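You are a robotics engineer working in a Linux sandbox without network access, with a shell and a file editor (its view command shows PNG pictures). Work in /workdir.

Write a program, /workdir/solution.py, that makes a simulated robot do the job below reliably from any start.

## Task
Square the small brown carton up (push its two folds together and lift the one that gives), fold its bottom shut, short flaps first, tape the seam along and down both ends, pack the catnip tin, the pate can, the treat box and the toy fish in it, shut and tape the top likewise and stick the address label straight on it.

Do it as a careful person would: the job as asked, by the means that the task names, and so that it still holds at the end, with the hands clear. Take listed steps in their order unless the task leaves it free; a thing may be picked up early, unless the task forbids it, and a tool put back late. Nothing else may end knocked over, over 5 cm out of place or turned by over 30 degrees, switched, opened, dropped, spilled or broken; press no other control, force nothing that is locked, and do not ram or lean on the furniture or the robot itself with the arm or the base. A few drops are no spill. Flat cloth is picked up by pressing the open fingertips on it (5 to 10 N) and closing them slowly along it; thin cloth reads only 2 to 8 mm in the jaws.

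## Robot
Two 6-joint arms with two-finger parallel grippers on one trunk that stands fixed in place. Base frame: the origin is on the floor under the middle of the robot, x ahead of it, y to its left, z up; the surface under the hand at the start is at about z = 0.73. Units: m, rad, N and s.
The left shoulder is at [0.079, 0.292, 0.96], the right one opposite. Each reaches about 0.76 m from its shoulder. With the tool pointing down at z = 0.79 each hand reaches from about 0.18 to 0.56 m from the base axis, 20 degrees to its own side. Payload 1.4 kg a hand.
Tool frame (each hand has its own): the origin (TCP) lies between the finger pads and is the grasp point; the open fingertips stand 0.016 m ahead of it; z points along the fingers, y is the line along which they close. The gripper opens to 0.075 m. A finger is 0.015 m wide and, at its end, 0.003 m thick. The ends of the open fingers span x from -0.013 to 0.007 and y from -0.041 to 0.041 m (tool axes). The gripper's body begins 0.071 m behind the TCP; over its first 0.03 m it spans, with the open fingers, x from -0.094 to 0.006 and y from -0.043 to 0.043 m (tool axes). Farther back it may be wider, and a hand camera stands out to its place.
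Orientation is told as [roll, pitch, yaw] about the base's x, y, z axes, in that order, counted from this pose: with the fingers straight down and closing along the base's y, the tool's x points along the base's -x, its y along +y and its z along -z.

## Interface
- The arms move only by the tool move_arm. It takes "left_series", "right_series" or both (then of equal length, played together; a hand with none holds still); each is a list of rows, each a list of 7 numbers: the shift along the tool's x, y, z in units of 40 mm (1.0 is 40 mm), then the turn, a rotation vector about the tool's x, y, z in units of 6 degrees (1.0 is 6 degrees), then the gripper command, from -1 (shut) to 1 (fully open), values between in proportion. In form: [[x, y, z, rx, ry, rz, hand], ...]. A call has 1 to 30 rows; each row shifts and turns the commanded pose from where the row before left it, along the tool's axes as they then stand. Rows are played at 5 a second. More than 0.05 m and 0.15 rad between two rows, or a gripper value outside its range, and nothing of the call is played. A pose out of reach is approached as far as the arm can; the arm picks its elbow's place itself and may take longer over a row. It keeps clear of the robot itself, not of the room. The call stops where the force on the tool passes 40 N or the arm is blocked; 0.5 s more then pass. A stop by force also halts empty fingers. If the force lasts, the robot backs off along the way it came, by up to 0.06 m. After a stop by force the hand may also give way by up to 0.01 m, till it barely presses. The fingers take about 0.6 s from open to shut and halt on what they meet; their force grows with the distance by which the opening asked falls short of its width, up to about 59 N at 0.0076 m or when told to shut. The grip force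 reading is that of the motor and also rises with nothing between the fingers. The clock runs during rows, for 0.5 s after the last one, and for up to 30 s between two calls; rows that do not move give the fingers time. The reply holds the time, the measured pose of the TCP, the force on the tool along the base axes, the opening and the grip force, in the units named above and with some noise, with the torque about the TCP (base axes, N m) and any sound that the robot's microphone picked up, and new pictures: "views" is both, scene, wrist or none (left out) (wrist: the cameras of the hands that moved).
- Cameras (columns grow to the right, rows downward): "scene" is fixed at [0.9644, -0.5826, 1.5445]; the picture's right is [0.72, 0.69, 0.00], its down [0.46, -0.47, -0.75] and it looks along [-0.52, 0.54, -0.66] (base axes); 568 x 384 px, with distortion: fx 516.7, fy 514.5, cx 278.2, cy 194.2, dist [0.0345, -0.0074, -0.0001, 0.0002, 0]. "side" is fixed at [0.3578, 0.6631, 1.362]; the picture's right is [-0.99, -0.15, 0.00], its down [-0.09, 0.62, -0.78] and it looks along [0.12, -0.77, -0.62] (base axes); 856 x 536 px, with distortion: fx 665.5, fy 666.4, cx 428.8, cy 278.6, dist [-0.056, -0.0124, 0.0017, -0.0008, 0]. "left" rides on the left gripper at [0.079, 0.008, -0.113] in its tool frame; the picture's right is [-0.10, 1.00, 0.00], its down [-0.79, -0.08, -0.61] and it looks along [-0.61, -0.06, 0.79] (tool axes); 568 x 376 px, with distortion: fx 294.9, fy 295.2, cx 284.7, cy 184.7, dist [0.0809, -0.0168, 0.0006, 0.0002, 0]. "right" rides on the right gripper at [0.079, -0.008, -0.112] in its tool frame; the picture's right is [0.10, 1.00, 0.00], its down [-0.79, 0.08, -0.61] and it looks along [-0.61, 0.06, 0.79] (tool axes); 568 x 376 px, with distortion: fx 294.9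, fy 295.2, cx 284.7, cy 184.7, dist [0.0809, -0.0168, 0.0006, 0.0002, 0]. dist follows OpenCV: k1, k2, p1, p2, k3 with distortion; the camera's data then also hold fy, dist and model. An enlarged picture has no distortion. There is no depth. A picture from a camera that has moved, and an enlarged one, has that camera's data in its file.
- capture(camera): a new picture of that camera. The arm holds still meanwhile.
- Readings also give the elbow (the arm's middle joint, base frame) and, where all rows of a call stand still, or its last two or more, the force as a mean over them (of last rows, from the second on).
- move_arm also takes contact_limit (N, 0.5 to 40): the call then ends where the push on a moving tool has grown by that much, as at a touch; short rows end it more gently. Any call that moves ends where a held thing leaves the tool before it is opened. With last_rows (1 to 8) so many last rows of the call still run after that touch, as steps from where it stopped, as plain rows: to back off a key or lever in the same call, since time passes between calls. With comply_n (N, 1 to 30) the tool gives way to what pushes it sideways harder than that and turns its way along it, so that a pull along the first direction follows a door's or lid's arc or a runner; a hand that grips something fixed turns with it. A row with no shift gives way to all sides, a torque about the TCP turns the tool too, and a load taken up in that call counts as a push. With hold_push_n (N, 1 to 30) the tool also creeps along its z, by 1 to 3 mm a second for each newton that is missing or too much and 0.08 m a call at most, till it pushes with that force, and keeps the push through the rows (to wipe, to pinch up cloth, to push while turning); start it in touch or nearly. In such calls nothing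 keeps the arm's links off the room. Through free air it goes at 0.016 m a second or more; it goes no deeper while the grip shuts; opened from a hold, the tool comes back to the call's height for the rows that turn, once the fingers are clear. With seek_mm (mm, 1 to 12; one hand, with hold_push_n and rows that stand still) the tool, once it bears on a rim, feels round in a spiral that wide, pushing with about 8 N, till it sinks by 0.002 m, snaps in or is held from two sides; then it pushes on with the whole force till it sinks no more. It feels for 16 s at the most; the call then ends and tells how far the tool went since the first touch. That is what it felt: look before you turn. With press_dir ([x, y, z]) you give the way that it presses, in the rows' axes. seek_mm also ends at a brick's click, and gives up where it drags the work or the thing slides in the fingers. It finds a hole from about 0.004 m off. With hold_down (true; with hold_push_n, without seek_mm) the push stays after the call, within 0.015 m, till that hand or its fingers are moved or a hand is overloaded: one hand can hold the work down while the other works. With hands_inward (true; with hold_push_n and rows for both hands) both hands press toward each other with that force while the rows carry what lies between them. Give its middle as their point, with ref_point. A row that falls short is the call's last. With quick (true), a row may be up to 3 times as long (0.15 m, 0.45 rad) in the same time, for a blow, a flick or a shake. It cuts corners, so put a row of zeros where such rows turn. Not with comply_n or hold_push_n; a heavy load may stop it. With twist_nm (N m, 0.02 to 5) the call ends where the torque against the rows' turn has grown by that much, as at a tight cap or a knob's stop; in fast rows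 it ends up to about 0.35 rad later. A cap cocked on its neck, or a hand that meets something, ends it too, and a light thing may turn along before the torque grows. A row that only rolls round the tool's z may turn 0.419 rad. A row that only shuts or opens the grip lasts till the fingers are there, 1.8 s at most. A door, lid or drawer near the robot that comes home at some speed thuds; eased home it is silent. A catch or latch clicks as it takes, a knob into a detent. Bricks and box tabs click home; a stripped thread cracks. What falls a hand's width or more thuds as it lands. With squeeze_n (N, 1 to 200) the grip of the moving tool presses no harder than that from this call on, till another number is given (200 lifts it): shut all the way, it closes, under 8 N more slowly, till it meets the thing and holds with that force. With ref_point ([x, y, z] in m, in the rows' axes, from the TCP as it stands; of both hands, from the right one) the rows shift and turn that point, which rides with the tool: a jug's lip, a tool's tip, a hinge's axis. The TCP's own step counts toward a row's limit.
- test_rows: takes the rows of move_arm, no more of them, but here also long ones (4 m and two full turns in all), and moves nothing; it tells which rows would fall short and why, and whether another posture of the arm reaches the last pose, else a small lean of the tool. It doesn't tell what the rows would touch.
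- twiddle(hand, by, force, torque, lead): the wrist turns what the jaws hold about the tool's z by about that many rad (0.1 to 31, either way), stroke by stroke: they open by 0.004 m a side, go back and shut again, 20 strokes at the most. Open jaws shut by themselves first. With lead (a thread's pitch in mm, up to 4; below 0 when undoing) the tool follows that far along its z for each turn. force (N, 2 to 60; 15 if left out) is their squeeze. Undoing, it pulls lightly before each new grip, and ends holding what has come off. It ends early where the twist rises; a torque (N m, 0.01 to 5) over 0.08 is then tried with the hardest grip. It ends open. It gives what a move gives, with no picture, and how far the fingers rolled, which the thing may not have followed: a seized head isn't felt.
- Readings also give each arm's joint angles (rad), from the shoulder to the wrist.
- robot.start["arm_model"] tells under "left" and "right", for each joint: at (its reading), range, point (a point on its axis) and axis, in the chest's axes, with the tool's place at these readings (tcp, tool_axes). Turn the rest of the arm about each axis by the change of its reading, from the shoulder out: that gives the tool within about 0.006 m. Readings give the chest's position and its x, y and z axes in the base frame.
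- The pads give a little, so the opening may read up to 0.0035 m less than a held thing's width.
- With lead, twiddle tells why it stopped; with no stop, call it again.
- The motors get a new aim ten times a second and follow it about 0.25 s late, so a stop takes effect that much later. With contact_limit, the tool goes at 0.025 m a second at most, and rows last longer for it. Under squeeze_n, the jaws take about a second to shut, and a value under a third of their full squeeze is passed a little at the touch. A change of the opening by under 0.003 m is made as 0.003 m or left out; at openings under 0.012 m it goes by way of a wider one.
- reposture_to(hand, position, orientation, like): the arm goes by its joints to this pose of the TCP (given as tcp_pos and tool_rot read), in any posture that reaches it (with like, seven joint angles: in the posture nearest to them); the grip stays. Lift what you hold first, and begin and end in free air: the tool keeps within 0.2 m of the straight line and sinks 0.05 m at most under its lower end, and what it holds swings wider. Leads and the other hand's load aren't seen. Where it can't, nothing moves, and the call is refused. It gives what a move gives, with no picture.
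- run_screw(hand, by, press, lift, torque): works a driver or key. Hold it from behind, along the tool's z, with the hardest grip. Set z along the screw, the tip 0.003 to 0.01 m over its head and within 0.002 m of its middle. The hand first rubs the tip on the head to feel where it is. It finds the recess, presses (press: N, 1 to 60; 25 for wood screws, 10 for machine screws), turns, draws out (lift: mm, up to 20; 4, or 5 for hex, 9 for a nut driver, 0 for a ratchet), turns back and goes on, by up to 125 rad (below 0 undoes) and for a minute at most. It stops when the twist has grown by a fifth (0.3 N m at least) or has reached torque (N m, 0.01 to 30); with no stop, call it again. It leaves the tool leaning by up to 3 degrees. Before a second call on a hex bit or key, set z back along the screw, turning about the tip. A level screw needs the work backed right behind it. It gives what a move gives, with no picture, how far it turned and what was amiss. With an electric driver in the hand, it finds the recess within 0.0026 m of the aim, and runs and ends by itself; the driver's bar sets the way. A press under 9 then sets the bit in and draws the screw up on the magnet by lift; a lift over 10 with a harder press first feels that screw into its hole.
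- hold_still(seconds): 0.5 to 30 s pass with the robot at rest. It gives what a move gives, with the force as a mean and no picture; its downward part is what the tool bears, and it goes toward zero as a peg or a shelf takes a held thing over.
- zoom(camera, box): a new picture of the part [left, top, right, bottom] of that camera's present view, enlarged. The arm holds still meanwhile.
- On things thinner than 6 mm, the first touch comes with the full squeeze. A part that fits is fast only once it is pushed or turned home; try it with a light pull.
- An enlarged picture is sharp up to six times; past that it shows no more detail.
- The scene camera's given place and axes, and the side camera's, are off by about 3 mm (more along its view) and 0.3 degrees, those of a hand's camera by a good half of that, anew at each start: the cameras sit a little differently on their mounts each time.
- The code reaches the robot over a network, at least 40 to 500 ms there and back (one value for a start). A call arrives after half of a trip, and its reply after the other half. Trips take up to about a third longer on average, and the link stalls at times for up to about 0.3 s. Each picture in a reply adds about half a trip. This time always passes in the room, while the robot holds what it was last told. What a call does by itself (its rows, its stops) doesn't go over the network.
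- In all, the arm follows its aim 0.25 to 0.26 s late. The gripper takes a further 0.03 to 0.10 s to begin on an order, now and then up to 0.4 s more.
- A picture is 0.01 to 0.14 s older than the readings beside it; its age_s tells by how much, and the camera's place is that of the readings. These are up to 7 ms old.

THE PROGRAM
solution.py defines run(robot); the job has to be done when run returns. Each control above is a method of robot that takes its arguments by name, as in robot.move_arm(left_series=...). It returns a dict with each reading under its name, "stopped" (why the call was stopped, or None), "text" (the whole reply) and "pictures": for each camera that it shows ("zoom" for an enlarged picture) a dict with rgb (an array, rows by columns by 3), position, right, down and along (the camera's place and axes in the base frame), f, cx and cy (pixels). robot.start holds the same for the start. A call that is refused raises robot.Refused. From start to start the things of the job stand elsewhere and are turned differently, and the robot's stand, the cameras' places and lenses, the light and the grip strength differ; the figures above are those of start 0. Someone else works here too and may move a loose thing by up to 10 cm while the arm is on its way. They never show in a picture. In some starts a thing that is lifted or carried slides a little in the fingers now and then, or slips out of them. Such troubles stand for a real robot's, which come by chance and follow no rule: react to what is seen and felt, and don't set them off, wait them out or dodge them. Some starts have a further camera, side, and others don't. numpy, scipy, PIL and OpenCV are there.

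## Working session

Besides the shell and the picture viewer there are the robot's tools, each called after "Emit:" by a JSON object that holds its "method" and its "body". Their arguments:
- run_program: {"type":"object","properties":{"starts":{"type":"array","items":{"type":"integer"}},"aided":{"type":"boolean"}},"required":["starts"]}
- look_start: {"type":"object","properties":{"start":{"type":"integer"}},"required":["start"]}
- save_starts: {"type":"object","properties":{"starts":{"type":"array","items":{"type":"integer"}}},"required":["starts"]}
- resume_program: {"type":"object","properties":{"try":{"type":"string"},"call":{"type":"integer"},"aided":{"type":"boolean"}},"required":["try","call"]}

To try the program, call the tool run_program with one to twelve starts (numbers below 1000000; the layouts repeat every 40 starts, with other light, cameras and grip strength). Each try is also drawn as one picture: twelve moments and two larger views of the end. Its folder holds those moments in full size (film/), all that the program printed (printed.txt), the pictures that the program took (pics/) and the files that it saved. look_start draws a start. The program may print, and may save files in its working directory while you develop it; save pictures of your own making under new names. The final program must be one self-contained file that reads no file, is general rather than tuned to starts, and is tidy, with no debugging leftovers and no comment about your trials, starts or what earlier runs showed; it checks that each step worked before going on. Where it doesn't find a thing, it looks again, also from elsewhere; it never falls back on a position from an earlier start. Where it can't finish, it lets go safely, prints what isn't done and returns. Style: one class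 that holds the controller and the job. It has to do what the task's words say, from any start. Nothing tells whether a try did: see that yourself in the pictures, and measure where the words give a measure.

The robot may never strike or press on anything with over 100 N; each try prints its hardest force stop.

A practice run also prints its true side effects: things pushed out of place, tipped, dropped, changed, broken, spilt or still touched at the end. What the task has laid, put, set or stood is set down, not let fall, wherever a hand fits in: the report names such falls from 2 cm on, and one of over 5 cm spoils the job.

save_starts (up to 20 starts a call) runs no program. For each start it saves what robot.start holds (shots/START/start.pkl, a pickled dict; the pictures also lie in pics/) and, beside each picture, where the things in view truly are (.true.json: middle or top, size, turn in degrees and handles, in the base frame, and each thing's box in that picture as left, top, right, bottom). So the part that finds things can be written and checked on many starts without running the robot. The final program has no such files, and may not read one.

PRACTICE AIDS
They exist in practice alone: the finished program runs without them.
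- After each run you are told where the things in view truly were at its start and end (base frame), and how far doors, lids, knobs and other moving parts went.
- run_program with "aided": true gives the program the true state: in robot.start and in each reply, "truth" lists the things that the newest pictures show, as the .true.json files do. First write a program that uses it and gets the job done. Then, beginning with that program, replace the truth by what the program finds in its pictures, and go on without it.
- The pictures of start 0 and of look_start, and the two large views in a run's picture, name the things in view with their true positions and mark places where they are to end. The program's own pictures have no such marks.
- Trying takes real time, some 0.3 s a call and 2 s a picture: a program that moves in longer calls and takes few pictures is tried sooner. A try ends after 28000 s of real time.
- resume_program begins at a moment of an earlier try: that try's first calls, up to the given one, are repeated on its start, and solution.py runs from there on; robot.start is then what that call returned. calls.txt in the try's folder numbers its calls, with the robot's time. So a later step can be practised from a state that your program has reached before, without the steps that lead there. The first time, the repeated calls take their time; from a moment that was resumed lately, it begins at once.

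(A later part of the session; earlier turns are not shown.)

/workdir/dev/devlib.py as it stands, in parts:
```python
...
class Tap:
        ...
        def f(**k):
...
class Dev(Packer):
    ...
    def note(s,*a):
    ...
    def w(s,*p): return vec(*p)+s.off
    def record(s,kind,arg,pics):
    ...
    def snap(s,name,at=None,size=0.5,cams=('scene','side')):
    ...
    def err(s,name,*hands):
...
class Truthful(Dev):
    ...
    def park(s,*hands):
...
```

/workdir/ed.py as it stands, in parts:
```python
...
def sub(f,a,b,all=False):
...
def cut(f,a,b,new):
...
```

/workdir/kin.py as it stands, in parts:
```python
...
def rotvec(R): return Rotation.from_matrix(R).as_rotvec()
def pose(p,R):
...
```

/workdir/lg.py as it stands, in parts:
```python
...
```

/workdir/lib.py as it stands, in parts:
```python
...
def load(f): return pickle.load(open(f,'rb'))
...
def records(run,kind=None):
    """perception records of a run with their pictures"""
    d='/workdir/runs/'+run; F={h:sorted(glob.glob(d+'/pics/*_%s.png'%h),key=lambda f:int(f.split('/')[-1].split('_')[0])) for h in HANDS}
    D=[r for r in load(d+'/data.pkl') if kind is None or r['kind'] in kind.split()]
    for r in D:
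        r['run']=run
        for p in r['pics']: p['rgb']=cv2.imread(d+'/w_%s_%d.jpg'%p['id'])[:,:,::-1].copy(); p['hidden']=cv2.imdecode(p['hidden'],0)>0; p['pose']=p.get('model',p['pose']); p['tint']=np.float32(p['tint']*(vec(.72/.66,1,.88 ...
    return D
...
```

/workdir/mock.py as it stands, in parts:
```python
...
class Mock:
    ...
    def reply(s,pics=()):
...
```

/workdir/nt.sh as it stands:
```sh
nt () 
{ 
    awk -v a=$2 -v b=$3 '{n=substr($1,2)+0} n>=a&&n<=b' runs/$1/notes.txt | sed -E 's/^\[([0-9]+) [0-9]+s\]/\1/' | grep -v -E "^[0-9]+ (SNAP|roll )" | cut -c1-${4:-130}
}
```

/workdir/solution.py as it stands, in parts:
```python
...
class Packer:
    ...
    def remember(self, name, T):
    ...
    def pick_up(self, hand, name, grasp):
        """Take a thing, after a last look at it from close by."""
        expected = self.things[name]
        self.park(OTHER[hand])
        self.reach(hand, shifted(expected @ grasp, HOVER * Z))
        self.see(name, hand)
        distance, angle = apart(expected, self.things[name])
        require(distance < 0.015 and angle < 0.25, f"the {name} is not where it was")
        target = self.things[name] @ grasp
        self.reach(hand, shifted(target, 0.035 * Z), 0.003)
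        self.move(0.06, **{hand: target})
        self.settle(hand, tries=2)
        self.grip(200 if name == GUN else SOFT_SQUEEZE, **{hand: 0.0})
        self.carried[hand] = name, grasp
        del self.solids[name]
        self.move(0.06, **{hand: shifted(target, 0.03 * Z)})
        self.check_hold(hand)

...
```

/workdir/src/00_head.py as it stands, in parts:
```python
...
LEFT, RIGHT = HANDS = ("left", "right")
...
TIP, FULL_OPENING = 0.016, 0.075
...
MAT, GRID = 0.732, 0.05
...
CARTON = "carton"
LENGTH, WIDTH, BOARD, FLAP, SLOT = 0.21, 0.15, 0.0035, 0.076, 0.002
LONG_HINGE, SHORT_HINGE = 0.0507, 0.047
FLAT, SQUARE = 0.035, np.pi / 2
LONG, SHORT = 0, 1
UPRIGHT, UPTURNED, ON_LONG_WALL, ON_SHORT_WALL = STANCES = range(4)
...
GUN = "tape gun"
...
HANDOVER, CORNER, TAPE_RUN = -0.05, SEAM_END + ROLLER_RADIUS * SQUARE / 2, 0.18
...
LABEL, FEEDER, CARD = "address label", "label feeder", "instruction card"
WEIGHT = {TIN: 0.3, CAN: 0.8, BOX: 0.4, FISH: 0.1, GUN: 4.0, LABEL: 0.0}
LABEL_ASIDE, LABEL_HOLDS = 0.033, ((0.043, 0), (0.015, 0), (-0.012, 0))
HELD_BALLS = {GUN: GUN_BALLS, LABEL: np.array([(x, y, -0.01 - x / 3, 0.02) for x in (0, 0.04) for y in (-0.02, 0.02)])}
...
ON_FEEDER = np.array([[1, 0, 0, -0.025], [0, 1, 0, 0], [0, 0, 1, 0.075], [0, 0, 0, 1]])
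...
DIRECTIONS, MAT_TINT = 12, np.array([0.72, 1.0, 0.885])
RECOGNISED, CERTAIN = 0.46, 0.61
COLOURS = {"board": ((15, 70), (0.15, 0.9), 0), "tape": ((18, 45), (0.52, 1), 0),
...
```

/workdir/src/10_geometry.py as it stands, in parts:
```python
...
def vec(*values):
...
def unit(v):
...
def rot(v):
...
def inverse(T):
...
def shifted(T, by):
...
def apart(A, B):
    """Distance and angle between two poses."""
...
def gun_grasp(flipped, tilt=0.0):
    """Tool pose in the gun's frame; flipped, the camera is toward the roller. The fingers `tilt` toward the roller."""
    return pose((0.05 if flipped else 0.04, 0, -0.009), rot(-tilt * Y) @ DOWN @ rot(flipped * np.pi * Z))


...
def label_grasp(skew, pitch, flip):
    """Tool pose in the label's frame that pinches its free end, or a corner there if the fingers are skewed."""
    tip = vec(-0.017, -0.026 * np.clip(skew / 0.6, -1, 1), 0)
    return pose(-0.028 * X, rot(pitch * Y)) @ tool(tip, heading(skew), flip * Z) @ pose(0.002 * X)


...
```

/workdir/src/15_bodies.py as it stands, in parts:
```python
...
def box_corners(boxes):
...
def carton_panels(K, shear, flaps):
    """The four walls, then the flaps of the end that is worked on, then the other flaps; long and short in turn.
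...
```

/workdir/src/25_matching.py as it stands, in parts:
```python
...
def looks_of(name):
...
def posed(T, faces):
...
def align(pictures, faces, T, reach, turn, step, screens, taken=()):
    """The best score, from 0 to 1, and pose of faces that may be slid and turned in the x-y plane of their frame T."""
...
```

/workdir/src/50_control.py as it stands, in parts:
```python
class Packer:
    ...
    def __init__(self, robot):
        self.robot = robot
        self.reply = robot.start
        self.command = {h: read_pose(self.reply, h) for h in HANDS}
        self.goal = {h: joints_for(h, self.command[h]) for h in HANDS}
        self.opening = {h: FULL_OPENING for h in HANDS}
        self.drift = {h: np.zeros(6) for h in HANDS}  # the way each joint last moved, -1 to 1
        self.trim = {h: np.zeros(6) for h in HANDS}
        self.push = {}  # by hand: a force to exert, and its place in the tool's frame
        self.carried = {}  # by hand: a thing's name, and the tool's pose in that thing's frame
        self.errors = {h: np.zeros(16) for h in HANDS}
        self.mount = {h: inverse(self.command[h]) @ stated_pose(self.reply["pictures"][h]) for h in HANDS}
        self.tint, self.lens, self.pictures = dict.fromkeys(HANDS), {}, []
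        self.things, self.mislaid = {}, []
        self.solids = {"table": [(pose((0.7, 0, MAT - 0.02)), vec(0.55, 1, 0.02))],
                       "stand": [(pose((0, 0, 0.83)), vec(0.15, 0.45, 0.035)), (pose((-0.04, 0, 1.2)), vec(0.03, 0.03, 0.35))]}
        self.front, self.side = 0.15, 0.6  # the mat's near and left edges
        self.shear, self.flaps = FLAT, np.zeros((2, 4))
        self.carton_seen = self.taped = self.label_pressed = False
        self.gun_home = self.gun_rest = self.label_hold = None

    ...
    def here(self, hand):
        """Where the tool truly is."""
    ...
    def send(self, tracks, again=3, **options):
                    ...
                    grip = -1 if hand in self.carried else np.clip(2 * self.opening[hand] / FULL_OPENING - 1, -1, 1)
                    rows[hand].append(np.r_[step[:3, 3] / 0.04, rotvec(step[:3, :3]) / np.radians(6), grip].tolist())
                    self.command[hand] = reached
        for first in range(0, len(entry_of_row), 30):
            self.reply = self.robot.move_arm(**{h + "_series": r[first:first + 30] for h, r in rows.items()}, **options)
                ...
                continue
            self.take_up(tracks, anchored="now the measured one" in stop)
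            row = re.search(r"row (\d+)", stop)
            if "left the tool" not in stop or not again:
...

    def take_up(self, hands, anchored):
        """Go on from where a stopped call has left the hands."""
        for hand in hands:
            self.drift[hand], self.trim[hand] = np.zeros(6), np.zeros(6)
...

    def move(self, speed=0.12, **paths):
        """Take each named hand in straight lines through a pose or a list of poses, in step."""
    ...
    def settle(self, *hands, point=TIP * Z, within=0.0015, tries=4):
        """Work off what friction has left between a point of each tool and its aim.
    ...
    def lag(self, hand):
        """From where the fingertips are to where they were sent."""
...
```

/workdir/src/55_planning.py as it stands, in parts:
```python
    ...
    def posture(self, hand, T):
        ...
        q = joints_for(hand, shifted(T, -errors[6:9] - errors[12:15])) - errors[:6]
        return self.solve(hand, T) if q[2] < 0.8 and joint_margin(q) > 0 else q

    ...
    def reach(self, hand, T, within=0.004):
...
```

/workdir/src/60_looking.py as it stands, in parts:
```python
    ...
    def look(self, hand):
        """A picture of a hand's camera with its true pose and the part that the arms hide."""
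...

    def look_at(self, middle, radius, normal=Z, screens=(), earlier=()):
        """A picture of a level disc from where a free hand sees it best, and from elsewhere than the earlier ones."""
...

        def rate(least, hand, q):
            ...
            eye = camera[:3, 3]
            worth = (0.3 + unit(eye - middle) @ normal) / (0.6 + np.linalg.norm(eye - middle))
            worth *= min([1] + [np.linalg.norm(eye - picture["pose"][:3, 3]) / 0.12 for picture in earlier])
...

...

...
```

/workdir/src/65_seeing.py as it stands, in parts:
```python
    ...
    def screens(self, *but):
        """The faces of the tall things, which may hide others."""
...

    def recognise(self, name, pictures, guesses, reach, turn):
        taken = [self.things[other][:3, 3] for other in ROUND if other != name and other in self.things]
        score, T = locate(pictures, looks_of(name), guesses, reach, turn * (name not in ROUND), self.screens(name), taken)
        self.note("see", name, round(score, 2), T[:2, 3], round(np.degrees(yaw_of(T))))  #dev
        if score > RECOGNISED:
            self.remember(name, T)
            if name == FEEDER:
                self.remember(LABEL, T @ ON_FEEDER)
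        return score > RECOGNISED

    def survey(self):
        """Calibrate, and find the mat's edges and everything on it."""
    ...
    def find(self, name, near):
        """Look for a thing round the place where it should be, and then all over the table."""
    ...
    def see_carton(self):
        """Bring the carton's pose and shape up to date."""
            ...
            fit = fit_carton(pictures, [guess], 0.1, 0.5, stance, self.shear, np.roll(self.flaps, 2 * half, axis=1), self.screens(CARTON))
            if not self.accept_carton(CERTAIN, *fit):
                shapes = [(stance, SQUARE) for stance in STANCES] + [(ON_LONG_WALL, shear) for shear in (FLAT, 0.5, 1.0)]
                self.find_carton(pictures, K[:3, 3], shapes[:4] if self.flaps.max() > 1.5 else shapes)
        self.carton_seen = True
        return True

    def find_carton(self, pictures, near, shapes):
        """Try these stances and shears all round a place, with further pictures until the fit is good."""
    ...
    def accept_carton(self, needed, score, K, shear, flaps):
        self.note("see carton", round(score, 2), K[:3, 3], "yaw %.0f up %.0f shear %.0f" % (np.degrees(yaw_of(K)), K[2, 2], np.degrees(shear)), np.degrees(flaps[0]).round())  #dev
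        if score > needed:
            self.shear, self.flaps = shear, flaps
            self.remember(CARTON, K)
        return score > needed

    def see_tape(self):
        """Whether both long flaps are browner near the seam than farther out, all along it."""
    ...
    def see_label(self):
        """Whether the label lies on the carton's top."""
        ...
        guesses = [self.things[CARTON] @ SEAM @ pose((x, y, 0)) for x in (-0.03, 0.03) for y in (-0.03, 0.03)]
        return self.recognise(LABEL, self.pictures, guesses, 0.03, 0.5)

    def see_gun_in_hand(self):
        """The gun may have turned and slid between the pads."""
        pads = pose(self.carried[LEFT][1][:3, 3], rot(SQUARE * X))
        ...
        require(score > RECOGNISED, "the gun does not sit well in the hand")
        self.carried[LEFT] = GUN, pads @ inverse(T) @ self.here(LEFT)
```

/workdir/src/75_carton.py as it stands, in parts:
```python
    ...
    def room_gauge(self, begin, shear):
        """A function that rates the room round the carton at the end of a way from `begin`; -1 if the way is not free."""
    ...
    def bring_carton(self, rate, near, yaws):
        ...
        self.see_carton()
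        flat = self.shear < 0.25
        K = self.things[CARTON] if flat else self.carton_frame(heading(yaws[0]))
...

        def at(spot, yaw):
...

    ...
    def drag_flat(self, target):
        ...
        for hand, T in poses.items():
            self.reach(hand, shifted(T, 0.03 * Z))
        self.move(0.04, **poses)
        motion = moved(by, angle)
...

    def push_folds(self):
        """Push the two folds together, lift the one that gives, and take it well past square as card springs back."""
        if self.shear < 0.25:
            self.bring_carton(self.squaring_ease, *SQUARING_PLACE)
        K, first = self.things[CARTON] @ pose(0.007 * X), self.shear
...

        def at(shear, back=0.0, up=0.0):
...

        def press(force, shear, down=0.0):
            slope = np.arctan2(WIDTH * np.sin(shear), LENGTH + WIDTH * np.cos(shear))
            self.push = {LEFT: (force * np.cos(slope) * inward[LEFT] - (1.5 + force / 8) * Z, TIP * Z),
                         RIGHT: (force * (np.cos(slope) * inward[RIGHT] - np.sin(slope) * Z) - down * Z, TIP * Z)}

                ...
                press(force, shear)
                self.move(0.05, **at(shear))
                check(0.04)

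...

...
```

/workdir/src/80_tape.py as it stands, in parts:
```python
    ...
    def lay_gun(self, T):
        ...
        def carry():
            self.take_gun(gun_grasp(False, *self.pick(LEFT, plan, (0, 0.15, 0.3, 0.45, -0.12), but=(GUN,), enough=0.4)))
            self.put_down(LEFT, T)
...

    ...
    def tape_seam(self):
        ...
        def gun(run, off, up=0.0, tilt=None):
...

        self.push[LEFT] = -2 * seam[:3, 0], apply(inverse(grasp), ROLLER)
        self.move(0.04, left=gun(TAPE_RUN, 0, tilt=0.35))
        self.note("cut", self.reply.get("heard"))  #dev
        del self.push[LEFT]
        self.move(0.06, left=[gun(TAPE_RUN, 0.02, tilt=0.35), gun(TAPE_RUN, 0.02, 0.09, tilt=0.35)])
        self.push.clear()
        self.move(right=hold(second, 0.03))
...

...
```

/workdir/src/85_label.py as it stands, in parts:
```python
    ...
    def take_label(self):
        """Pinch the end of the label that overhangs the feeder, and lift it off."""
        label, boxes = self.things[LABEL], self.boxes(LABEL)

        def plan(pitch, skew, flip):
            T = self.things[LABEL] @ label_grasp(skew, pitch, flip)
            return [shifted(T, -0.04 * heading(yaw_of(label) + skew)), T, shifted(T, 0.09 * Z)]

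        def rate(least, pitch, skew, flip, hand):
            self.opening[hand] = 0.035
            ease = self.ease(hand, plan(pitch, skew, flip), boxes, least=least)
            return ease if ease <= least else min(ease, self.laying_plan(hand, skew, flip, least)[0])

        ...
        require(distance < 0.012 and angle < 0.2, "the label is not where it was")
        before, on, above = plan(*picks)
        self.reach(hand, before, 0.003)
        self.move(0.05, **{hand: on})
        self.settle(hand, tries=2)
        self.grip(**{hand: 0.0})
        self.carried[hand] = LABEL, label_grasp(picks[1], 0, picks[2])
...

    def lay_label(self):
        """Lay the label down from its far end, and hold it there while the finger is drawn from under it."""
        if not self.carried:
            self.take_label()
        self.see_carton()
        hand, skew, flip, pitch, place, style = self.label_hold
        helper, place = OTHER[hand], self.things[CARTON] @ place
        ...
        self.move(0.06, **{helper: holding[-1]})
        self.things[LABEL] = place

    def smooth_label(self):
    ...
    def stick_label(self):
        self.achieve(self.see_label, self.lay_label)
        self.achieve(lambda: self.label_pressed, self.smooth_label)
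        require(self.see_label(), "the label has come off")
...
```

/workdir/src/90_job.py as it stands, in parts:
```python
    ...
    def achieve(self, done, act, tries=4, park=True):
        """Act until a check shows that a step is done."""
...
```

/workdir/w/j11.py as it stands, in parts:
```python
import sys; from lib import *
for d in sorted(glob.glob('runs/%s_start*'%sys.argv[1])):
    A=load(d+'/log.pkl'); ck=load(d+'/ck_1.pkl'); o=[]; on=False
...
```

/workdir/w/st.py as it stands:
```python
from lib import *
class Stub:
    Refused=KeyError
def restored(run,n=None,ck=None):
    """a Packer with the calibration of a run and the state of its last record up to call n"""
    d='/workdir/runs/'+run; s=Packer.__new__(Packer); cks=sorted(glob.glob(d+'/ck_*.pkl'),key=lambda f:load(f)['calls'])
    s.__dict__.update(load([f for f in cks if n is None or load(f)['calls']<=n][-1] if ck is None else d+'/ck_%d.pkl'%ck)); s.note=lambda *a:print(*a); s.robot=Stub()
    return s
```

```bash
cd /workdir && python3 lg.py 064_start26 347 353; grep -h "roll " runs/064_start8/notes.txt | sed -E 's/.*roll //; s/ +/ /g; s/\.//g; s/None//' | head -23 | tr '\n' ';'; echo; grep -h "roll " runs/064_start26/notes.txt | sed -E 's/.*roll //; s/ +/ /g; s/\.//g; s/None//' | sed -n 13,35p | tr '\n' ';'; echo; grep -H "snap" runs/064_start*/notes.txt | grep -v "TEXT heard: snap$" | sed 's/runs.064_//; s/.notes.txt//' | cut -c1-70 | tr '\n' ';'; grep -h -E "grip true|BAD the gun" runs/064_start*/notes.txt | sed -E 's/^\[[0-9]+ [0-9]+s\] //; s/\.( |\])/\1/g' | tr '\n' ';'
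```

```text
347  l [0.302 0.027 1.107] e[ 5  2 -6] F[-1.8, -0.6, -1.0] o0.0220 r [0.435 0.09  0.909] e[ 0 -2 -2] F[-1.0, 0.1, 15.0] o0.0752
348  l [0.314 0.029 1.107] e[ 2  1 -6] F[-3.3, 0.0, -1.4] o0.0220 r [0.435 0.09  0.909] e[ 0 -2 -2] F[-1.4, -0.7, 14.6] o0.0752
349  l [0.331 0.035 1.107] e[ 2  2 -6] F[-3.3, -0.6, 0.0] o0.0220 r [0.435 0.09  0.909] e[ 0 -2 -2] F[-0.8, -0.6, 14.8] o0.0752
350  l [0.331 0.035 1.107] e[ 2  2 -5] F[-3.2, 0.8, 0.1] o0.0220 r [0.402 0.017 0.938] e[ 2 -2 -2] F[2.9, 2.0, -0.7] o0.0400
351  l [0.331 0.035 1.107] e[ 2  2 -5] F[-2.8, 0.1, -0.8] o0.0220 r [0.398 0.019 0.91 ] e[-2  0  0] F[-0.3, 0.2, 16.0] o0.0400
352  l [0.358 0.043 1.107] e[ 0  2 -5] F[-2.7, 0.2, -0.7] o0.0220 r [0.398 0.02  0.911] e[-1  1  0] F[-1.5, 0.0, 16.0] o0.0400
-180 [-126 2 -57] ;-168 [-125 1 -45] rip;-153 [-124 -1 -29] rip;-138 [-124 -2 -14] rip;-130 [-115 -5 4] ;-110 [-96 0 13] ;-98 [-86 6 9] ;-83 [-76 1 9] rip;-68 [-65 1 9] ;-50 [-49 0 9] rip;-20 [-19 -0 9] rip;10 [13 0 9] rip;40 [43 -0 9] rip, rip;60 [62 -1 9] rip;80 [84 -2 9] rip;98 [117 1 -6] rip;106 [119 -0 1] ;126 [125 1 -7] ;138 [118 2 -14] ;153 [119 1 -26] rip;168 [119 2 -39] ;180 [119 1 -50] rip;over 1 [044 002] [(075, 06, 05), (075, 03, 09)];
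-180 [-119 2 -59] rip;-168 [-119 -2 -44] rip;-153 [-120 -2 -30] ;-138 [-119 -1 -14] rip;-130 [-109 -5 3] ;-110 [-93 2 14] ;-98 [-83 6 6] ;-83 [-77 2 7] rip;-68 [-65 1 7] ;-50 [-48 2 7] rip;-20 [-18 0 7] rip;10 [9 0 7] rip;40 [46 -2 7] rip;60 [66 -1 8] rip;80 [86 -0 8] rip;98 [104 -1 8] rip;106 [115 -1 3] ;126 [123 -1 -7] ;138 [121 -0 -17] rip;153 [119 1 -26] rip;168 [119 2 -37] ;180 [119 2 -50] rip;over 052 [044 01 ] [(075, 06, 05), (075, 03, 09)];
start13:[317 758s] cut snap;start13:[725 1760s] TEXT heard: snap, rip, snap;start13:[725 1760s] cut snap, rip, snap;start15:[376 861s] cut snap;start2:[316 666s] cut snap;start22:[348 772s] cut snap;start22:[752 1714s] TEXT heard: snap, rip, snap;start22:[752 1714s] cut snap, rip, snap;start26:[352 775s] TEXT heard: snap, rip;start26:[352 775s] roll -20 [-18.   1.   7.] snap, rip;start26:[411 898s] cut snap;start26:[793 1852s] cut snap;start3:[391 806s] cut snap;start3:[801 1688s] cut snap;start6:[347 825s] cut snap;start6:[720 1818s] TEXT heard: snap, rip, snap;start6:[720 1818s] cut snap, rip, snap;start8:[367 754s] cut snap;start8:[777 1633s] cut snap;BAD the gun does not sit well in the hand;grip true 0.5 [-1  0  0] seen 0.0 [0 0 0];grip true 0.3 [-3  0  0] seen -7.4 [  4  -0 -14];BAD the gun does not sit well in the hand;grip true 0.6 [-2  2  1] seen 0.0 [0 0 0];BAD the gun does not sit well in the hand;grip true 0.7 [-0  2 -0] seen 0.0 [0 0 0];BAD the gun does not sit well in the hand;grip true -0.9 [-0  1 -3] seen 0.0 [0 0 0];grip true 4.4 [ 1 -0  4] seen 9.8 [ 3 -0 13];grip true -0.1 [-2  1  0] seen 1.2 [0 0 1];grip true 0.1 [-2  1 -1] seen 1.1 [-0 -0 -0];grip true -0.3 [-2  1 -0] seen 5.4 [-3 -0  6];grip true 1.1 [-3  1  0] seen 0.9 [-1 -0  0];grip true 1.1 [-2  1  0] seen 1.7 [1 0 0];grip true 0.2 [ 1  0 -0] seen 5.2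 [1 0 9];grip true 0.0 [ 0 -0  0] seen 4.8 [1 0 9];grip true 0.1 [ 0 -0  0] seen 1.1 [0 0 0];grip true -0.5 [-2 -0 -0] seen 2.7 [-2 -0  3];
```

```bash
cd /workdir && cat ed.py && cat > /tmp/e.py <<'E'
from ed import *
# both hands are re-anchored
sub('50','''            self.take_up(tracks, anchored="now the measured one" in stop)
''','''            tracks = {h: tracks.get(h, [self.goal[h]] * (entry_of_row[-1] + 1)) for h in HANDS}
            self.take_up(anchored="now the measured one" in stop)
''')
sub('50','''    def take_up(self, hands, anchored):
        """Go on from where a stopped call has left the hands."""
        for hand in hands:''','''    def take_up(self, anchored):
        """Go on from where a stopped call has left both hands."""
        for hand in HANDS:''')
# gun grasp
sub('10','''pose((0.05 if flipped else 0.04, 0, -0.009)''','''pose((0.05 if flipped else 0.026 + 0.045 * tilt, 0, -0.009)''')
sub('80','(0, 0.15, 0.3, 0.45, -0.12), but=(GUN,)','(0.3, 0.15, 0.45, 0), but=(GUN,)')
sub('70','''        self.move(0.06, **{hand: target})
''','''        self.move(0.03, **{hand: target})
''')
sub('55','q[2] < 0.8 and','q[2] < 1.1 and')
# cut in steps
sub('80','''        self.move(0.04, left=gun(TAPE_RUN, 0, tilt=0.35))
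        self.note("cut", self.reply.get("heard"))  #dev
        del self.push[LEFT]
        self.move(0.06, left=[gun(TAPE_RUN, 0.02, tilt=0.35), gun(TAPE_RUN, 0.02, 0.09, tilt=0.35)])
''','''        for tilt in (0.67, 0.59, 0.51, 0.43, 0.35):
            self.move(0.04, left=gun(TAPE_RUN, 0, tilt=tilt))
            if "snap" in str(self.reply.get("heard")):
                break
        self.note("cut", tilt, self.reply.get("heard"))  #dev
        del self.push[LEFT]
        self.move(0.06, left=[gun(TAPE_RUN, 0.02, 0, tilt), gun(TAPE_RUN, 0.02, 0.09, tilt)])
''')
# gun in hand
cut('65','''        """The gun may have turned and slid between the pads."""''','''        self.carried[LEFT] = GUN, pads @''','''        """The gun may have swivelled between the pads under its own weight."""
        pads = pose(self.carried[LEFT][1][:3, 3], rot(SQUARE * X))
        pictures, guess = [self.look(LEFT)], self.here(LEFT) @ inverse(self.carried[LEFT][1]) @ pads
        self.record("grip", guess, pictures)  #dev
        faces = posed(inverse(pads), looks_of(GUN))
        score, T = max((align(pictures, faces, guess @ pose(slide * X), 0, 0.25, 0.001, ())
                        for slide in np.linspace(-0.004, 0.004, 9)), key=lambda fit: fit[0])
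        self.note("see grip", round(score, 2), np.degrees(apart(guess, T)[1]).round(1))  #dev
        if score > GLIMPSED and apart(guess, T)[1] > 0.04:
    ''')
sub('00','RECOGNISED, CERTAIN = 0.46, 0.61','GLIMPSED, RECOGNISED, CERTAIN = 0.38, 0.46, 0.61')
sub('65','''            if not self.accept_carton(CERTAIN, *fit):
                shapes = [(stance, SQUARE) for stance in STANCES] + [(ON_LONG_WALL, shear) for shear in (FLAT, 0.5, 1.0)]
                self.find_carton(pictures, K[:3, 3], shapes[:4] if self.flaps.max() > 1.5 else shapes)
''','''            untouched = self.carried and apart(K, fit[1])[0] < 0.012
            if not self.accept_carton(GLIMPSED if untouched else CERTAIN, *fit):
                shapes = [(stance, SQUARE) for stance in STANCES] + [(ON_LONG_WALL, shear) for shear in (FLAT, 0.5, 1.0)]
                self.find_carton(pictures, K[:3, 3], shapes[:1 if self.flaps.min() > 1.2 else 4 if self.flaps.max() > 1.5 else 7])
''')
# label
sub('65','''    def recognise(self, name, pictures, guesses, reach, turn):
''','''    def recognise(self, name, pictures, guesses, reach, turn, needed=RECOGNISED):
''')
sub('65','''        if score > RECOGNISED:
            self.remember(name, T)''','''        if score > needed:
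            self.remember(name, T)''')
sub('65','''        return score > RECOGNISED

    def survey''','''        return score > needed

    def survey''')
sub('65','''        return self.recognise(LABEL, self.pictures, guesses, 0.03, 0.5)
''','''        return self.recognise(LABEL, self.pictures, guesses, 0.03, 0.5, CERTAIN + 0.05)

    def label_waits(self):
        """Whether the label lies on its feeder."""
        T = self.things[FEEDER] @ ON_FEEDER
        pictures = [self.look_at(T[:3, 3], 0.08, self.screens(FEEDER))]
        self.record("label", None, pictures)  #dev
        self.park(*HANDS)
        return self.recognise(LABEL, pictures, [T], 0.02, 0.3, CERTAIN)
''')
sub('60','def look_at(self, middle, radius, normal=Z, screens=(), earlier=()):','def look_at(self, middle, radius, screens=(), earlier=()):')
sub('60','unit(eye - middle) @ normal','unit(eye - middle)[2]')
sub('85','''        label, boxes = self.things[LABEL], self.boxes(LABEL)

        def plan(pitch, skew, flip):
            T = self.things[LABEL] @ label_grasp(skew, pitch, flip)
''','''        if not self.label_waits():
            self.find(FEEDER, self.things[FEEDER][:3, 3])
        label, boxes = self.things[LABEL], self.boxes(LABEL)

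        def plan(pitch, skew, flip):
            T = shifted(label @ label_grasp(skew, pitch, flip), -0.003 * Z)
''')
sub('85','''            self.opening[hand] = 0.035
''','''            self.opening[hand] = 0.05
''')
cut('85','''        self.opening[hand] = 0.035
        self.reach(hand, plan(*picks)[0])''','''        before, on, above = plan''','''        self.opening[hand] = 0.05
''')
sub('85','''        self.move(0.05, **{hand: on})
        self.settle(hand, tries=2)
''','''        self.move(0.03, **{hand: on})
        self.settle(hand, within=0.003, tries=2)
        self.snap("take", label[:3, 3], .25); self.err("take", hand)  #dev
''')
sub('85','''        self.things[LABEL] = place
''','''        self.things[LABEL], self.label_laid = place, True
''')
sub('85','''        self.achieve(self.see_label, self.lay_label)
''','''        self.achieve(lambda: self.label_laid and (self.see_label() or not self.label_waits()), self.lay_label)
''')
sub('85','''        if not self.carried:
            self.take_label()
''','''        if not self.carried:
            self.see_carton()
            self.take_label()
''')
sub('50','self.taped = self.label_pressed = False','self.taped = self.label_laid = self.label_pressed = False')
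sub('00','LABEL_ASIDE, LABEL_HOLDS = 0.033','LABEL_ASIDE, LABEL_HOLDS = 0.03')
sub('10','tip = vec(-0.017,','tip = vec(-0.015,')
# squaring
sub('75','''            self.push = {LEFT: (force * np.cos(slope) * inward[LEFT] - (1.5 + force / 8) * Z, TIP * Z),''',
'''            force = min(force, 6) if first > 0.1 else force
            self.push = {LEFT: (force * np.cos(slope) * inward[LEFT] - (1.5 * (shear < 0.6) + force / 8) * Z, TIP * Z),''')
sub('75','''                self.move(0.05, **at(shear))
''','''                lift = np.interp(shear, (0.6, 1.1), (0, 0.004)) + max(0, self.lag(LEFT) @ inward[LEFT]) / 2
                self.move(0.05, left=at(shear, up=lift)[LEFT], right=at(shear)[RIGHT])
''')
sub('75','flat = self.shear < 0.25','flat = self.shear < HALF_OPEN')
sub('75','        if self.shear < 0.25:\n','        if self.shear < HALF_OPEN:\n')
sub('75','''            self.reach(hand, shifted(T, 0.03 * Z))
        self.move(0.04, **poses)''','''            self.reach(hand, shifted(T, (0.025 + WIDTH * np.sin(self.shear)) * Z))
        self.move(0.04, **poses)''')
sub('00','FLAT, SQUARE = 0.035, np.pi / 2','FLAT, HALF_OPEN, SQUARE = 0.035, 0.55, np.pi / 2')
E
./r /tmp/e.py; tail -16 src/65_seeing.py; . ./nt.sh; nt 064_start1 100 150 130; nt 064_start31 110 190 130;  python3 mont.py 2 640 runs/064_start1/s*_end_scene.jpg runs/064_start31/s*_end_scene.jpg
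```

```text
"""from ed import *: sub(file, old, new), cut(file, from_text, to_text, new)"""
import glob
def F(f): return f if '/' in f else glob.glob('/workdir/src/%s*.py'%f)[0]
def sub(f,a,b,all=False):
    f=F(f); s=open(f).read(); assert s.count(a)==1 or (all and a in s),(f,s.count(a),a); open(f,'w').write(s.replace(a,b))
def cut(f,a,b,new):
    f=F(f); s=open(f).read(); i=s.index(a); j=s.index(b,i+1) if b else len(s); open(f,'w').write(s[:i]+new+s[j:])
        pictures = [self.look_at(T[:3, 3], 0.08, self.screens(FEEDER))]
        self.record("label", None, pictures)  #dev
        self.park(*HANDS)
        return self.recognise(LABEL, pictures, [T], 0.02, 0.3, CERTAIN)

    def see_gun_in_hand(self):
        """The gun may have swivelled between the pads under its own weight."""
        pads = pose(self.carried[LEFT][1][:3, 3], rot(SQUARE * X))
        pictures, guess = [self.look(LEFT)], self.here(LEFT) @ inverse(self.carried[LEFT][1]) @ pads
        self.record("grip", guess, pictures)  #dev
        faces = posed(inverse(pads), looks_of(GUN))
        score, T = max((align(pictures, faces, guess @ pose(slide * X), 0, 0.25, 0.001, ())
                        for slide in np.linspace(-0.004, 0.004, 9)), key=lambda fit: fit[0])
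        self.note("see grip", round(score, 2), np.degrees(apart(guess, T)[1]).round(1))  #dev
        if score > GLIMPSED and apart(guess, T)[1] > 0.04:
            self.carried[LEFT] = GUN, pads @ inverse(T) @ self.here(LEFT)
106 DONE clear_mat real 642 cpu 63
109 see carton 0.81 [0.438 0.123 0.738] yaw -65 up 0 shear 2 [0. 0. 0. 0.]
109 off carton [0.44  0.12  0.738] yaw -65 up 0.00 shear 2 [0 0 0 0 0 0 0 0]
109 pick place 0.99 False [0.42 0.02] -2.0 now -1.22
109 pick drag ['left', 'right'] [0.438 0.123 0.738] [-0.017 -0.095  0.   ] [-49.332 -45.837]
120 see carton 0.74 [0.437 0.05  0.738] yaw -102 up 0 shear 2 [0. 0. 0. 0.]
120 pick drag ['left', 'right'] [0.437 0.05  0.738] [-0.017 -0.03   0.   ] [-12.864 -12.864]
131 see carton 0.77 [0.432 0.03  0.738] yaw -112 up 0 shear 2 [0. 0. 0. 0.]
110 see carton 0.74 [0.366 0.219 0.738] yaw -86 up 0 shear 2 [0. 0. 0. 0.]
110 pick place 0.82 False [0.32 0.14] -1.77 now -0.07
110 pick drag ['left', 'right'] [0.366 0.219 0.738] [-0.046 -0.079  0.   ] [-15.079 -15.079]
121 see carton 0.77 [0.324 0.137 0.738] yaw -102 up 0 shear 2 [0. 0. 0. 0.]
161 see carton 0.75 [0.32  0.119 0.81 ] yaw -99 up 0 shear 90 [0. 0. 0. 0.]
162 DONE square_up real 819 cpu 102
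162 pick tip up -1 None False
162 TROUBLE no arm can tip the carton up require < tip_up < achieve
164 pick tip up -1 None False
164 TROUBLE no arm can tip the carton up require < tip_up < achieve
165 pick tip up -1 None False
165 TROUBLE no arm can tip the carton up require < tip_up < achieve
166 FAIL line 2345, in troubled < line 2276, in achieve < line 1782, in stand_up < line 2490, in experiment < line 2367, in run < 
166 end left tip [0.362 0.221 1.267] err mm [-0.6  2.9  0.9] deg [0.  0.1 0.4] F [0.4, 0.8, -3.2] open 0.0
166 end right tip [ 0.344 -0.229  1.28 ] err mm [-1.3 -0.2  0.3] deg [-0.3 -0.6  0. ] F [1.3, 0.3, 0.1] open 0.0
169 END
```

View /workdir/pics/m.png

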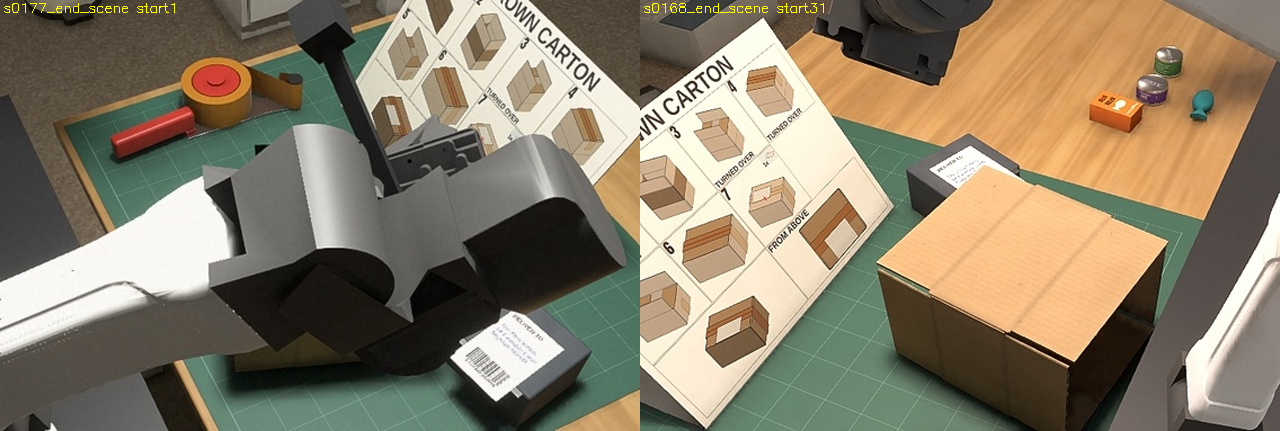

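```bash
cd /workdir && cat >> w/st.py <<'E'
def plan_view(s,extra=(),title='',k=700):
    im=np.full((int(.75*k),int(1.1*k),3),255,np.uint8); f=lambda P:np.int32(np.c_[(.6-P[:,1])*k,(.85-P[:,0])*k])
    for v in np.arange(-.5,.9,.1):
        cv2.polylines(im,[f(np.array([[v,-1],[v,1]])),f(np.array([[-1,v],[1,v]]))],0,(235,235,235) if abs(v)>.01 and abs(v-.4)>.01 else (180,180,180))
    for name,boxes in [*s.solids.items(),*[('x',e) for e in extra]]:
        for C in box_corners(boxes): cv2.polylines(im,[cv2.convexHull(f(C))],1,{'carton':(0,100,200),'x':(255,0,255),'table':(0,160,0)}.get(name,(0,0,0)))
    cv2.putText(im,title,(3,14),0,.5,(0,0,0)); return im
E
cat > w/k1.py <<'E'
from w.st import *
ims=[]
for run in ('064_start1','064_start31'):
    s=restored(run,ck=3); K=s.things[CARTON]; ims.append(plan_view(s,title=run)); shear=s.shear
    panels, ahead, axis = carton_panels(K, shear, s.flaps), -K[:3, 2], np.cross(K[:3, 2], Z)
    foot = np.r_[(K[:3, 3] + np.max((box_corners(panels) - K[:3, 3]) @ ahead) * ahead)[:2], MAT]
    angles, room = np.linspace(0.12, SQUARE, 9), s.room_gauge(K, shear)
    def motions(spot, sliding):
        slide = vec(*spot, MAT) - (K[2, 3] - MAT) * ahead - foot
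        return [pose(foot + part * slide + 0.012 * np.sin(np.pi * part) * Z, rot(angle * axis)) @ pose(-foot) for angle, part in zip(angles, np.clip((angles - 0.12) / sliding, 0, 1))]
    print(run,s.front,room(K),K[:3,3])
    for spot in ((.41,.05),(.41,.12),(.36,.16),(.4,.2)):
        for sl in (1.1,.5): print(spot,sl,np.array([room(M@K) for M in motions(spot,sl)]).round(2))
cv2.imwrite('pics/m.png',np.hstack(ims))
E
./r w/k1.py
```

```text
064_start1 0.23000000000000015 0.7812547374985443 [0.426 0.001 0.81 ]
(0.41, 0.05) 1.1 [-1.    1.65  2.74  3.4   3.76  4.37  5.3   5.22  4.99]
(0.41, 0.05) 0.5 [-1.    3.31 -1.   -1.    1.84  3.57  5.19  5.22  4.99]
(0.41, 0.12) 1.1 [-1.    2.1   3.5   4.36  4.87  5.31  5.03  4.97  4.97]
(0.41, 0.12) 0.5 [-1.    3.31 -1.   -1.    1.84  3.57  4.94  4.97  4.97]
(0.36, 0.16) 1.1 [-1.    2.6   3.67  3.28  3.62  3.51  2.93  2.99  3.15]
(0.36, 0.16) 0.5 [-1.    2.4  -1.   -1.   -1.    1.38  2.79  2.99  3.15]
(0.4, 0.2) 1.1 [-1.    2.71  4.33  4.14  4.53  2.95  1.15  1.14  1.3 ]
(0.4, 0.2) 0.5 [-1.    3.13 -1.   -1.    0.55  0.85  0.99  1.14  1.3 ]
064_start31 0.1820000000000001 0.7668198193470558 [0.32  0.119 0.81 ]
(0.41, 0.05) 1.1 [-1.   -1.    0.55  0.63 -1.   -1.   -1.   -1.   -1.  ]
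(0.41, 0.05) 0.5 [-1.   -1.   -1.   -1.    0.94 -1.   -1.   -1.   -1.  ]
(0.41, 0.12) 1.1 [-1.    0.65  0.93  1.25  0.86  0.79  0.63 -1.   -1.  ]
(0.41, 0.12) 0.5 [-1.   -1.   -1.   -1.    1.82  1.    0.69 -1.   -1.  ]
(0.36, 0.16) 1.1 [-1.    0.78 -1.    1.56  2.47  2.73  3.25  3.15  2.87]
(0.36, 0.16) 0.5 [-1.   -1.   -1.   -1.   -1.    1.71  3.18  3.15  2.87]
(0.4, 0.2) 1.1 [-1.    1.11  0.98  2.14  3.1   3.55  4.25  4.11  4.02]
(0.4, 0.2) 0.5 [-1.   -1.   -1.   -1.    1.68  3.39  4.33  4.11  4.02]
```

View /workdir/pics/m.png

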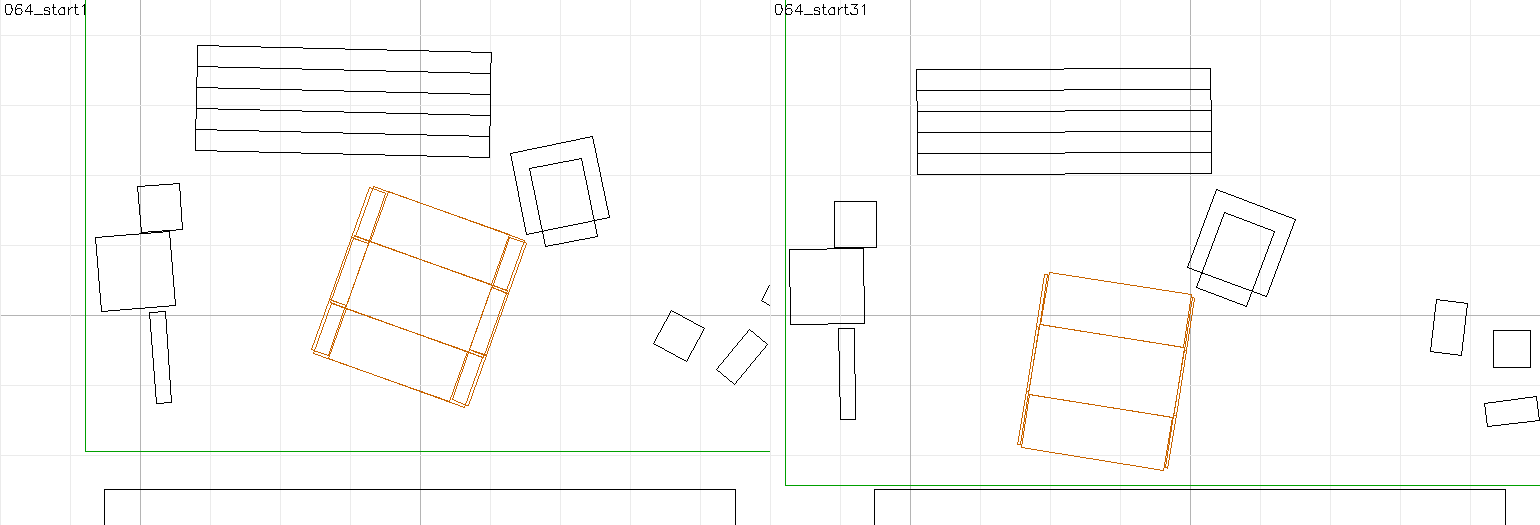

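```bash
cd /workdir && cat mock.py mockall.sh build.py; cat > w/k2.py <<'E'
from lib import *
# expected vs true carton pose after each manipulation
for d in sorted(glob.glob('runs/%s_start*'%sys.argv[1])):
    N=[(int(l[1:].split()[0]),l.split('] ',1)[1]) for l in open(d+'/notes.txt') if re.match(r'\[\d+ \d+s\] (pick (drag|tip|roll|shift)|fold |crease l|spread l|cut)',l)]; last=0; o=[]
    for r in load(d+'/data.pkl'):
        if r['kind']=='carton' and 'truth' in r:
            K=r['state']['things'][CARTON]; G=r['truth'][CARTON][0]; w=[t for n,t in N if last<=n<r['n']]; last=r['n']
            if w: o.append('%s %s %.0f'%(w[-1].replace('pick ','').split()[0],str(((G-K)[:2,3]*1000).round().astype(int)).replace('  ',' '),np.degrees(rotvec(G[:3,:3]@K[:3,:3].T)[2])))
    print(d[9:],'; '.join(o))
E
./r w/k2.py 064
```

```text
"""Kinematic stand-in for smoke tests: python3 mock.py [start]"""
import sys,os,runpy,copy
from kin import *
import geo
class Mock:
    class Refused(Exception): pass
    def __init__(s,n):
        s.start=geo.start(n); L=geo.pickle.load(open('/workdir/w/layouts.pkl','rb'))[n]; s.start['layout']=L; s.truth=list(L['truth'].values()); s.start['truth']=s.truth
        s.T={h:read_pose(s.start,h) for h in SIDES}; s.g={h:1 for h in SIDES}; s.t=0; s.n=0
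    def reply(s,pics=()):
        s.n+=1
        r={'stopped':None,'text':'','time':s.t,'truth':s.truth,'pictures':{c:dict(s.start['pictures'][c if c!='zoom' else 'scene']) for c in pics}}
        for h in SIDES:
            T=s.T[h]; q=ik(h,T); g=SIGN[h]
            r.update({h+'_tcp_pos':T[:3,3].tolist(),h+'_tool_rot':Rotation.from_matrix(T[:3,:3]@DOWN).as_euler('xyz').tolist(),h+'_contact_force':[0,0,0],h+'_torque':[0,0,0],h+'_opening':(s.g[h]+1)*.0375,h+'_grasp_force':0,h+'_joint angles':[-g*q[0],q[1],0,q[2],q[3],np.pi/2+g*q[4],-g*q[5]]})
        return r
    def move_arm(s,left_series=None,right_series=None,views=None,**k):
        if left_series and right_series: assert len(left_series)==len(right_series)
        for h,S in zip(SIDES,(left_series,right_series)):
            if S is None: continue
            assert 1<=len(S)<=30; worst=9
            for r in S:
                r=np.array(r); m=3 if k.get('quick') else 1
                assert np.linalg.norm(r[:3])*.04<=.05*m and np.linalg.norm(r[3:6])*np.radians(6)<=.15*m and abs(r[6])<=1,r
                s.T[h]=s.T[h]@pose(r[:3]*.04,rot(r[3:6]*np.radians(6))); s.g[h]=r[6]
                q=ik(h,s.T[h])
                if margin(q)<worst: worst,wq,wp=margin(q),q,s.T[h][:3,3]
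            if worst<0: print('  mock: call',s.n+1,h,'out of range',wq.round(2),wp.round(3))
        s.t+=len(left_series or right_series)*.2+.7
        return s.reply([h for h,S in zip(SIDES,(left_series,right_series)) if S and views in('wrist','both')]+(['scene'] if views in('scene','both') else []))
    def reposture_to(s,hand,position,orientation,**k): s.T[hand]=pose(position,Rotation.from_euler("xyz",orientation).as_matrix()@DOWN); return s.reply()
    def hold_still(s,seconds): s.t+=seconds; return s.reply()
    def capture(s,camera): return {'pictures':s.reply([camera])['pictures'],'truth':s.truth}
    def zoom(s,camera,box): return {'pictures':s.reply(['zoom'])['pictures'],'truth':s.truth}
if __name__=='__main__':
    m=Mock(int(sys.argv[1]) if len(sys.argv)>1 else 0); d='/tmp/mock'+''.join(sys.argv[1:2]); os.makedirs(d,exist_ok=True); os.chdir(d)
    G=runpy.run_path('/workdir/solution.py'); G.get('Packer',Mock).fit_arms=lambda s,x: setattr(s,'grid_shift',np.zeros(3))
    if G.get('STATE'): m.T=G['pickle'].loads(G['zlib'].decompress(G['base64'].b64decode(G['STATE'])))['command']
    G['run'](m); print('mock ok',m.n,'calls',round(m.t),'s')
#!/bin/sh
# mockall.sh layouts...: problems of the kinematic smoke test
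echo "$@" | tr ' ' '\n' | OMP_NUM_THREADS=1 OPENBLAS_NUM_THREADS=1 xargs -P2 -I{} sh -c 'timeout 250 python3 -u mock.py {} > /tmp/mock_{}.txt 2>&1'
for n in "$@"; do awk -v n=$n '/^[a-z_]+$/{s=$0} /TROUBLE|RANGE|near|room -/{ $1=""; if(!seen[$0]++ && c[s]++<2) print n, s, $0} /^mock ok/{ok=1} END{if(!ok) print n, s, "unfinished"}' /tmp/mock_$n.txt; done | sed 's/np.float64//g; s/ require <.*//' | cut -c1-130
"""build.py [experiment.py [checkpoint.pkl]]: no argument builds the final program."""
import sys,glob,base64,zlib,pickle
src=''.join(open(f).read() for f in sorted(glob.glob('/workdir/src/*.py')))
if len(sys.argv)==1:
    src=''.join(l for l in src.splitlines(True) if not l.rstrip().endswith('#dev'))
else:
    st=''
    if len(sys.argv)>2:
        b=open(sys.argv[2],'rb').read(); st=base64.b64encode(zlib.compress(b)).decode(); print('resume at call',pickle.loads(b)['calls'])
    src+=open('/workdir/dev/devlib.py').read()+open('/workdir/dev/draw.py').read()+open(sys.argv[1]).read()+'\nSTATE=%r\n'%st
open('/workdir/solution.py','w').write(src); compile(src,'solution.py','exec')
start1 drag [16 22] 9; drag [11 9] 3
start10 
start13 drag [9 9] 1; tip [2 5] 2; fold [ 4 -3] -1; crease [ 5 -2] 0; shift [5 1] -1; fold [ 8 -7] -1; cut [0 2] 1; roll [-8 -2] 3; tip [-13 -5] -5; shift [ 6 -2] 1; spread [ 3 -1] -2; spread [ 4 -3] -1; shift [6 6] 1; fold [4 1] -2; crease [ 3 -1] -2; shift [5 9] 1; fold [ 3 -1] -1; cut [2 1] -1
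start15 drag [-4 4] 1; drag [-9 0] 4; drag [-5 1] -1; tip [-3 2] -0; fold [ 2 -1] 1; crease [ 2 -3] -1; shift [1 7] -0; fold [ 2 -4] -0; cut [-1 1] 1; roll [-5 4] 1; tip [-10 -3] -5; shift [ 4 -1] -0; spread [ 3 -4] -2; shift [1 0] -0; spread [ 3 -2] -0
start2 drag [3 9] 3; tip [-5 2] -1; fold [ 4 -2] -1; crease [ 7 -1] -1; shift [2 2] -1; fold [ 5 -4] -1; cut [0 2] 1; roll [-4 0] 4; tip [-9 -4] -5; shift [4 1] -0; spread [ 5 -4] -2; spread [7 0] -0; shift [0 1] 1
start22 drag [-1 5] -2; tip [-12  5] 2; shift [-4 -3] -0; fold [2 2] -1; crease [6 3] -0; shift [6 2] -1; fold [ 4 -3] -0; cut [1 0] -1; roll [-6 2] 0; tip [-14 -4] -4; shift [ 3 -1] 0; spread [ 4 -3] -3; spread [ 4 -1] -0; shift [-1 5] 1; fold [1 0] -1; crease [2 2] 0; shift [ 5 10] 1; fold [ 2 -1] -1; cut [3 1] -1
start26 drag [9 8] -3; tip [-9 1] -0; fold [3 6] -3; crease [4 3] 1; shift [2 1] -1; fold [ 3 -5] -1; cut [0 7] 0; roll [-5 3] 1; tip [-15 -3] -2; shift [2 2] -0; spread [-1 2] -1; spread [0 2] -0; shift [ 1 -2] -1; shift [-3 3] 1; fold [3 0] 0; crease [4 2] -1; shift [-3 10] 1; shift [3 4] 0; fold [3 1] -1; cut [-1 0] -0
start3 drag [12 -2] 4; drag [ 1 -2] 2; tip [-14  8] -2; fold [5 0] -0; crease [ 8 -2] -1; shift [ 4 -1] 0; fold [ 3 -4] -1; cut [-3 0] -1; roll [-4 -4] -0; tip [-7 -2] -4; shift [7 0] 3; spread [13 -2] 1; spread [-2 -4] 0; shift [-2 0] 2; fold [ 2 -3] -1; crease [ 2 -2] -1; shift [5 8] 1; fold [ 3 -1] -0; cut [2 1] -0
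start31 drag [ 3 -2] -1
start6 drag [ 5 -4] -1; tip [-10  5] -2; fold [ 5 -5] 1; crease [ 6 -2] -0; shift [1 0] 0; fold [ 6 -4] -0; cut [3 0] -1; roll [-2 0] 4; tip [-12 -4] -5; shift [3 1] 0; spread [3 1] -2; shift [ 0 -6] -0; spread [3 0] -1; shift [-1 7] 1; shift [-2 6] 1; fold [8 0] -1; crease [ 3 -1] -1; shift [6 6] 1; fold [ 4 -1] -1; cut [3 1] -1
start7 drag [18 -7] 9; drag [15 -1] -0
start8 drag [5 0] -1; tip [-8 3] -1; fold [6 1] -3; crease [10 2] 1; shift [0 4] -1; fold [ 5 -5] -1; cut [ 3 -5] -1; roll [-3 4] 1; tip [-9 -4] -5; shift [3 1] -0; spread [6 1] -2; shift [ 2 -5] -1; spread [ 6 -4] -1; shift [3 5] 1; fold [3 1] -1; crease [ 4 -2] -1; shift [4 6] 1; fold [ 3 -2] -1; cut [ 0 -2] -1
```

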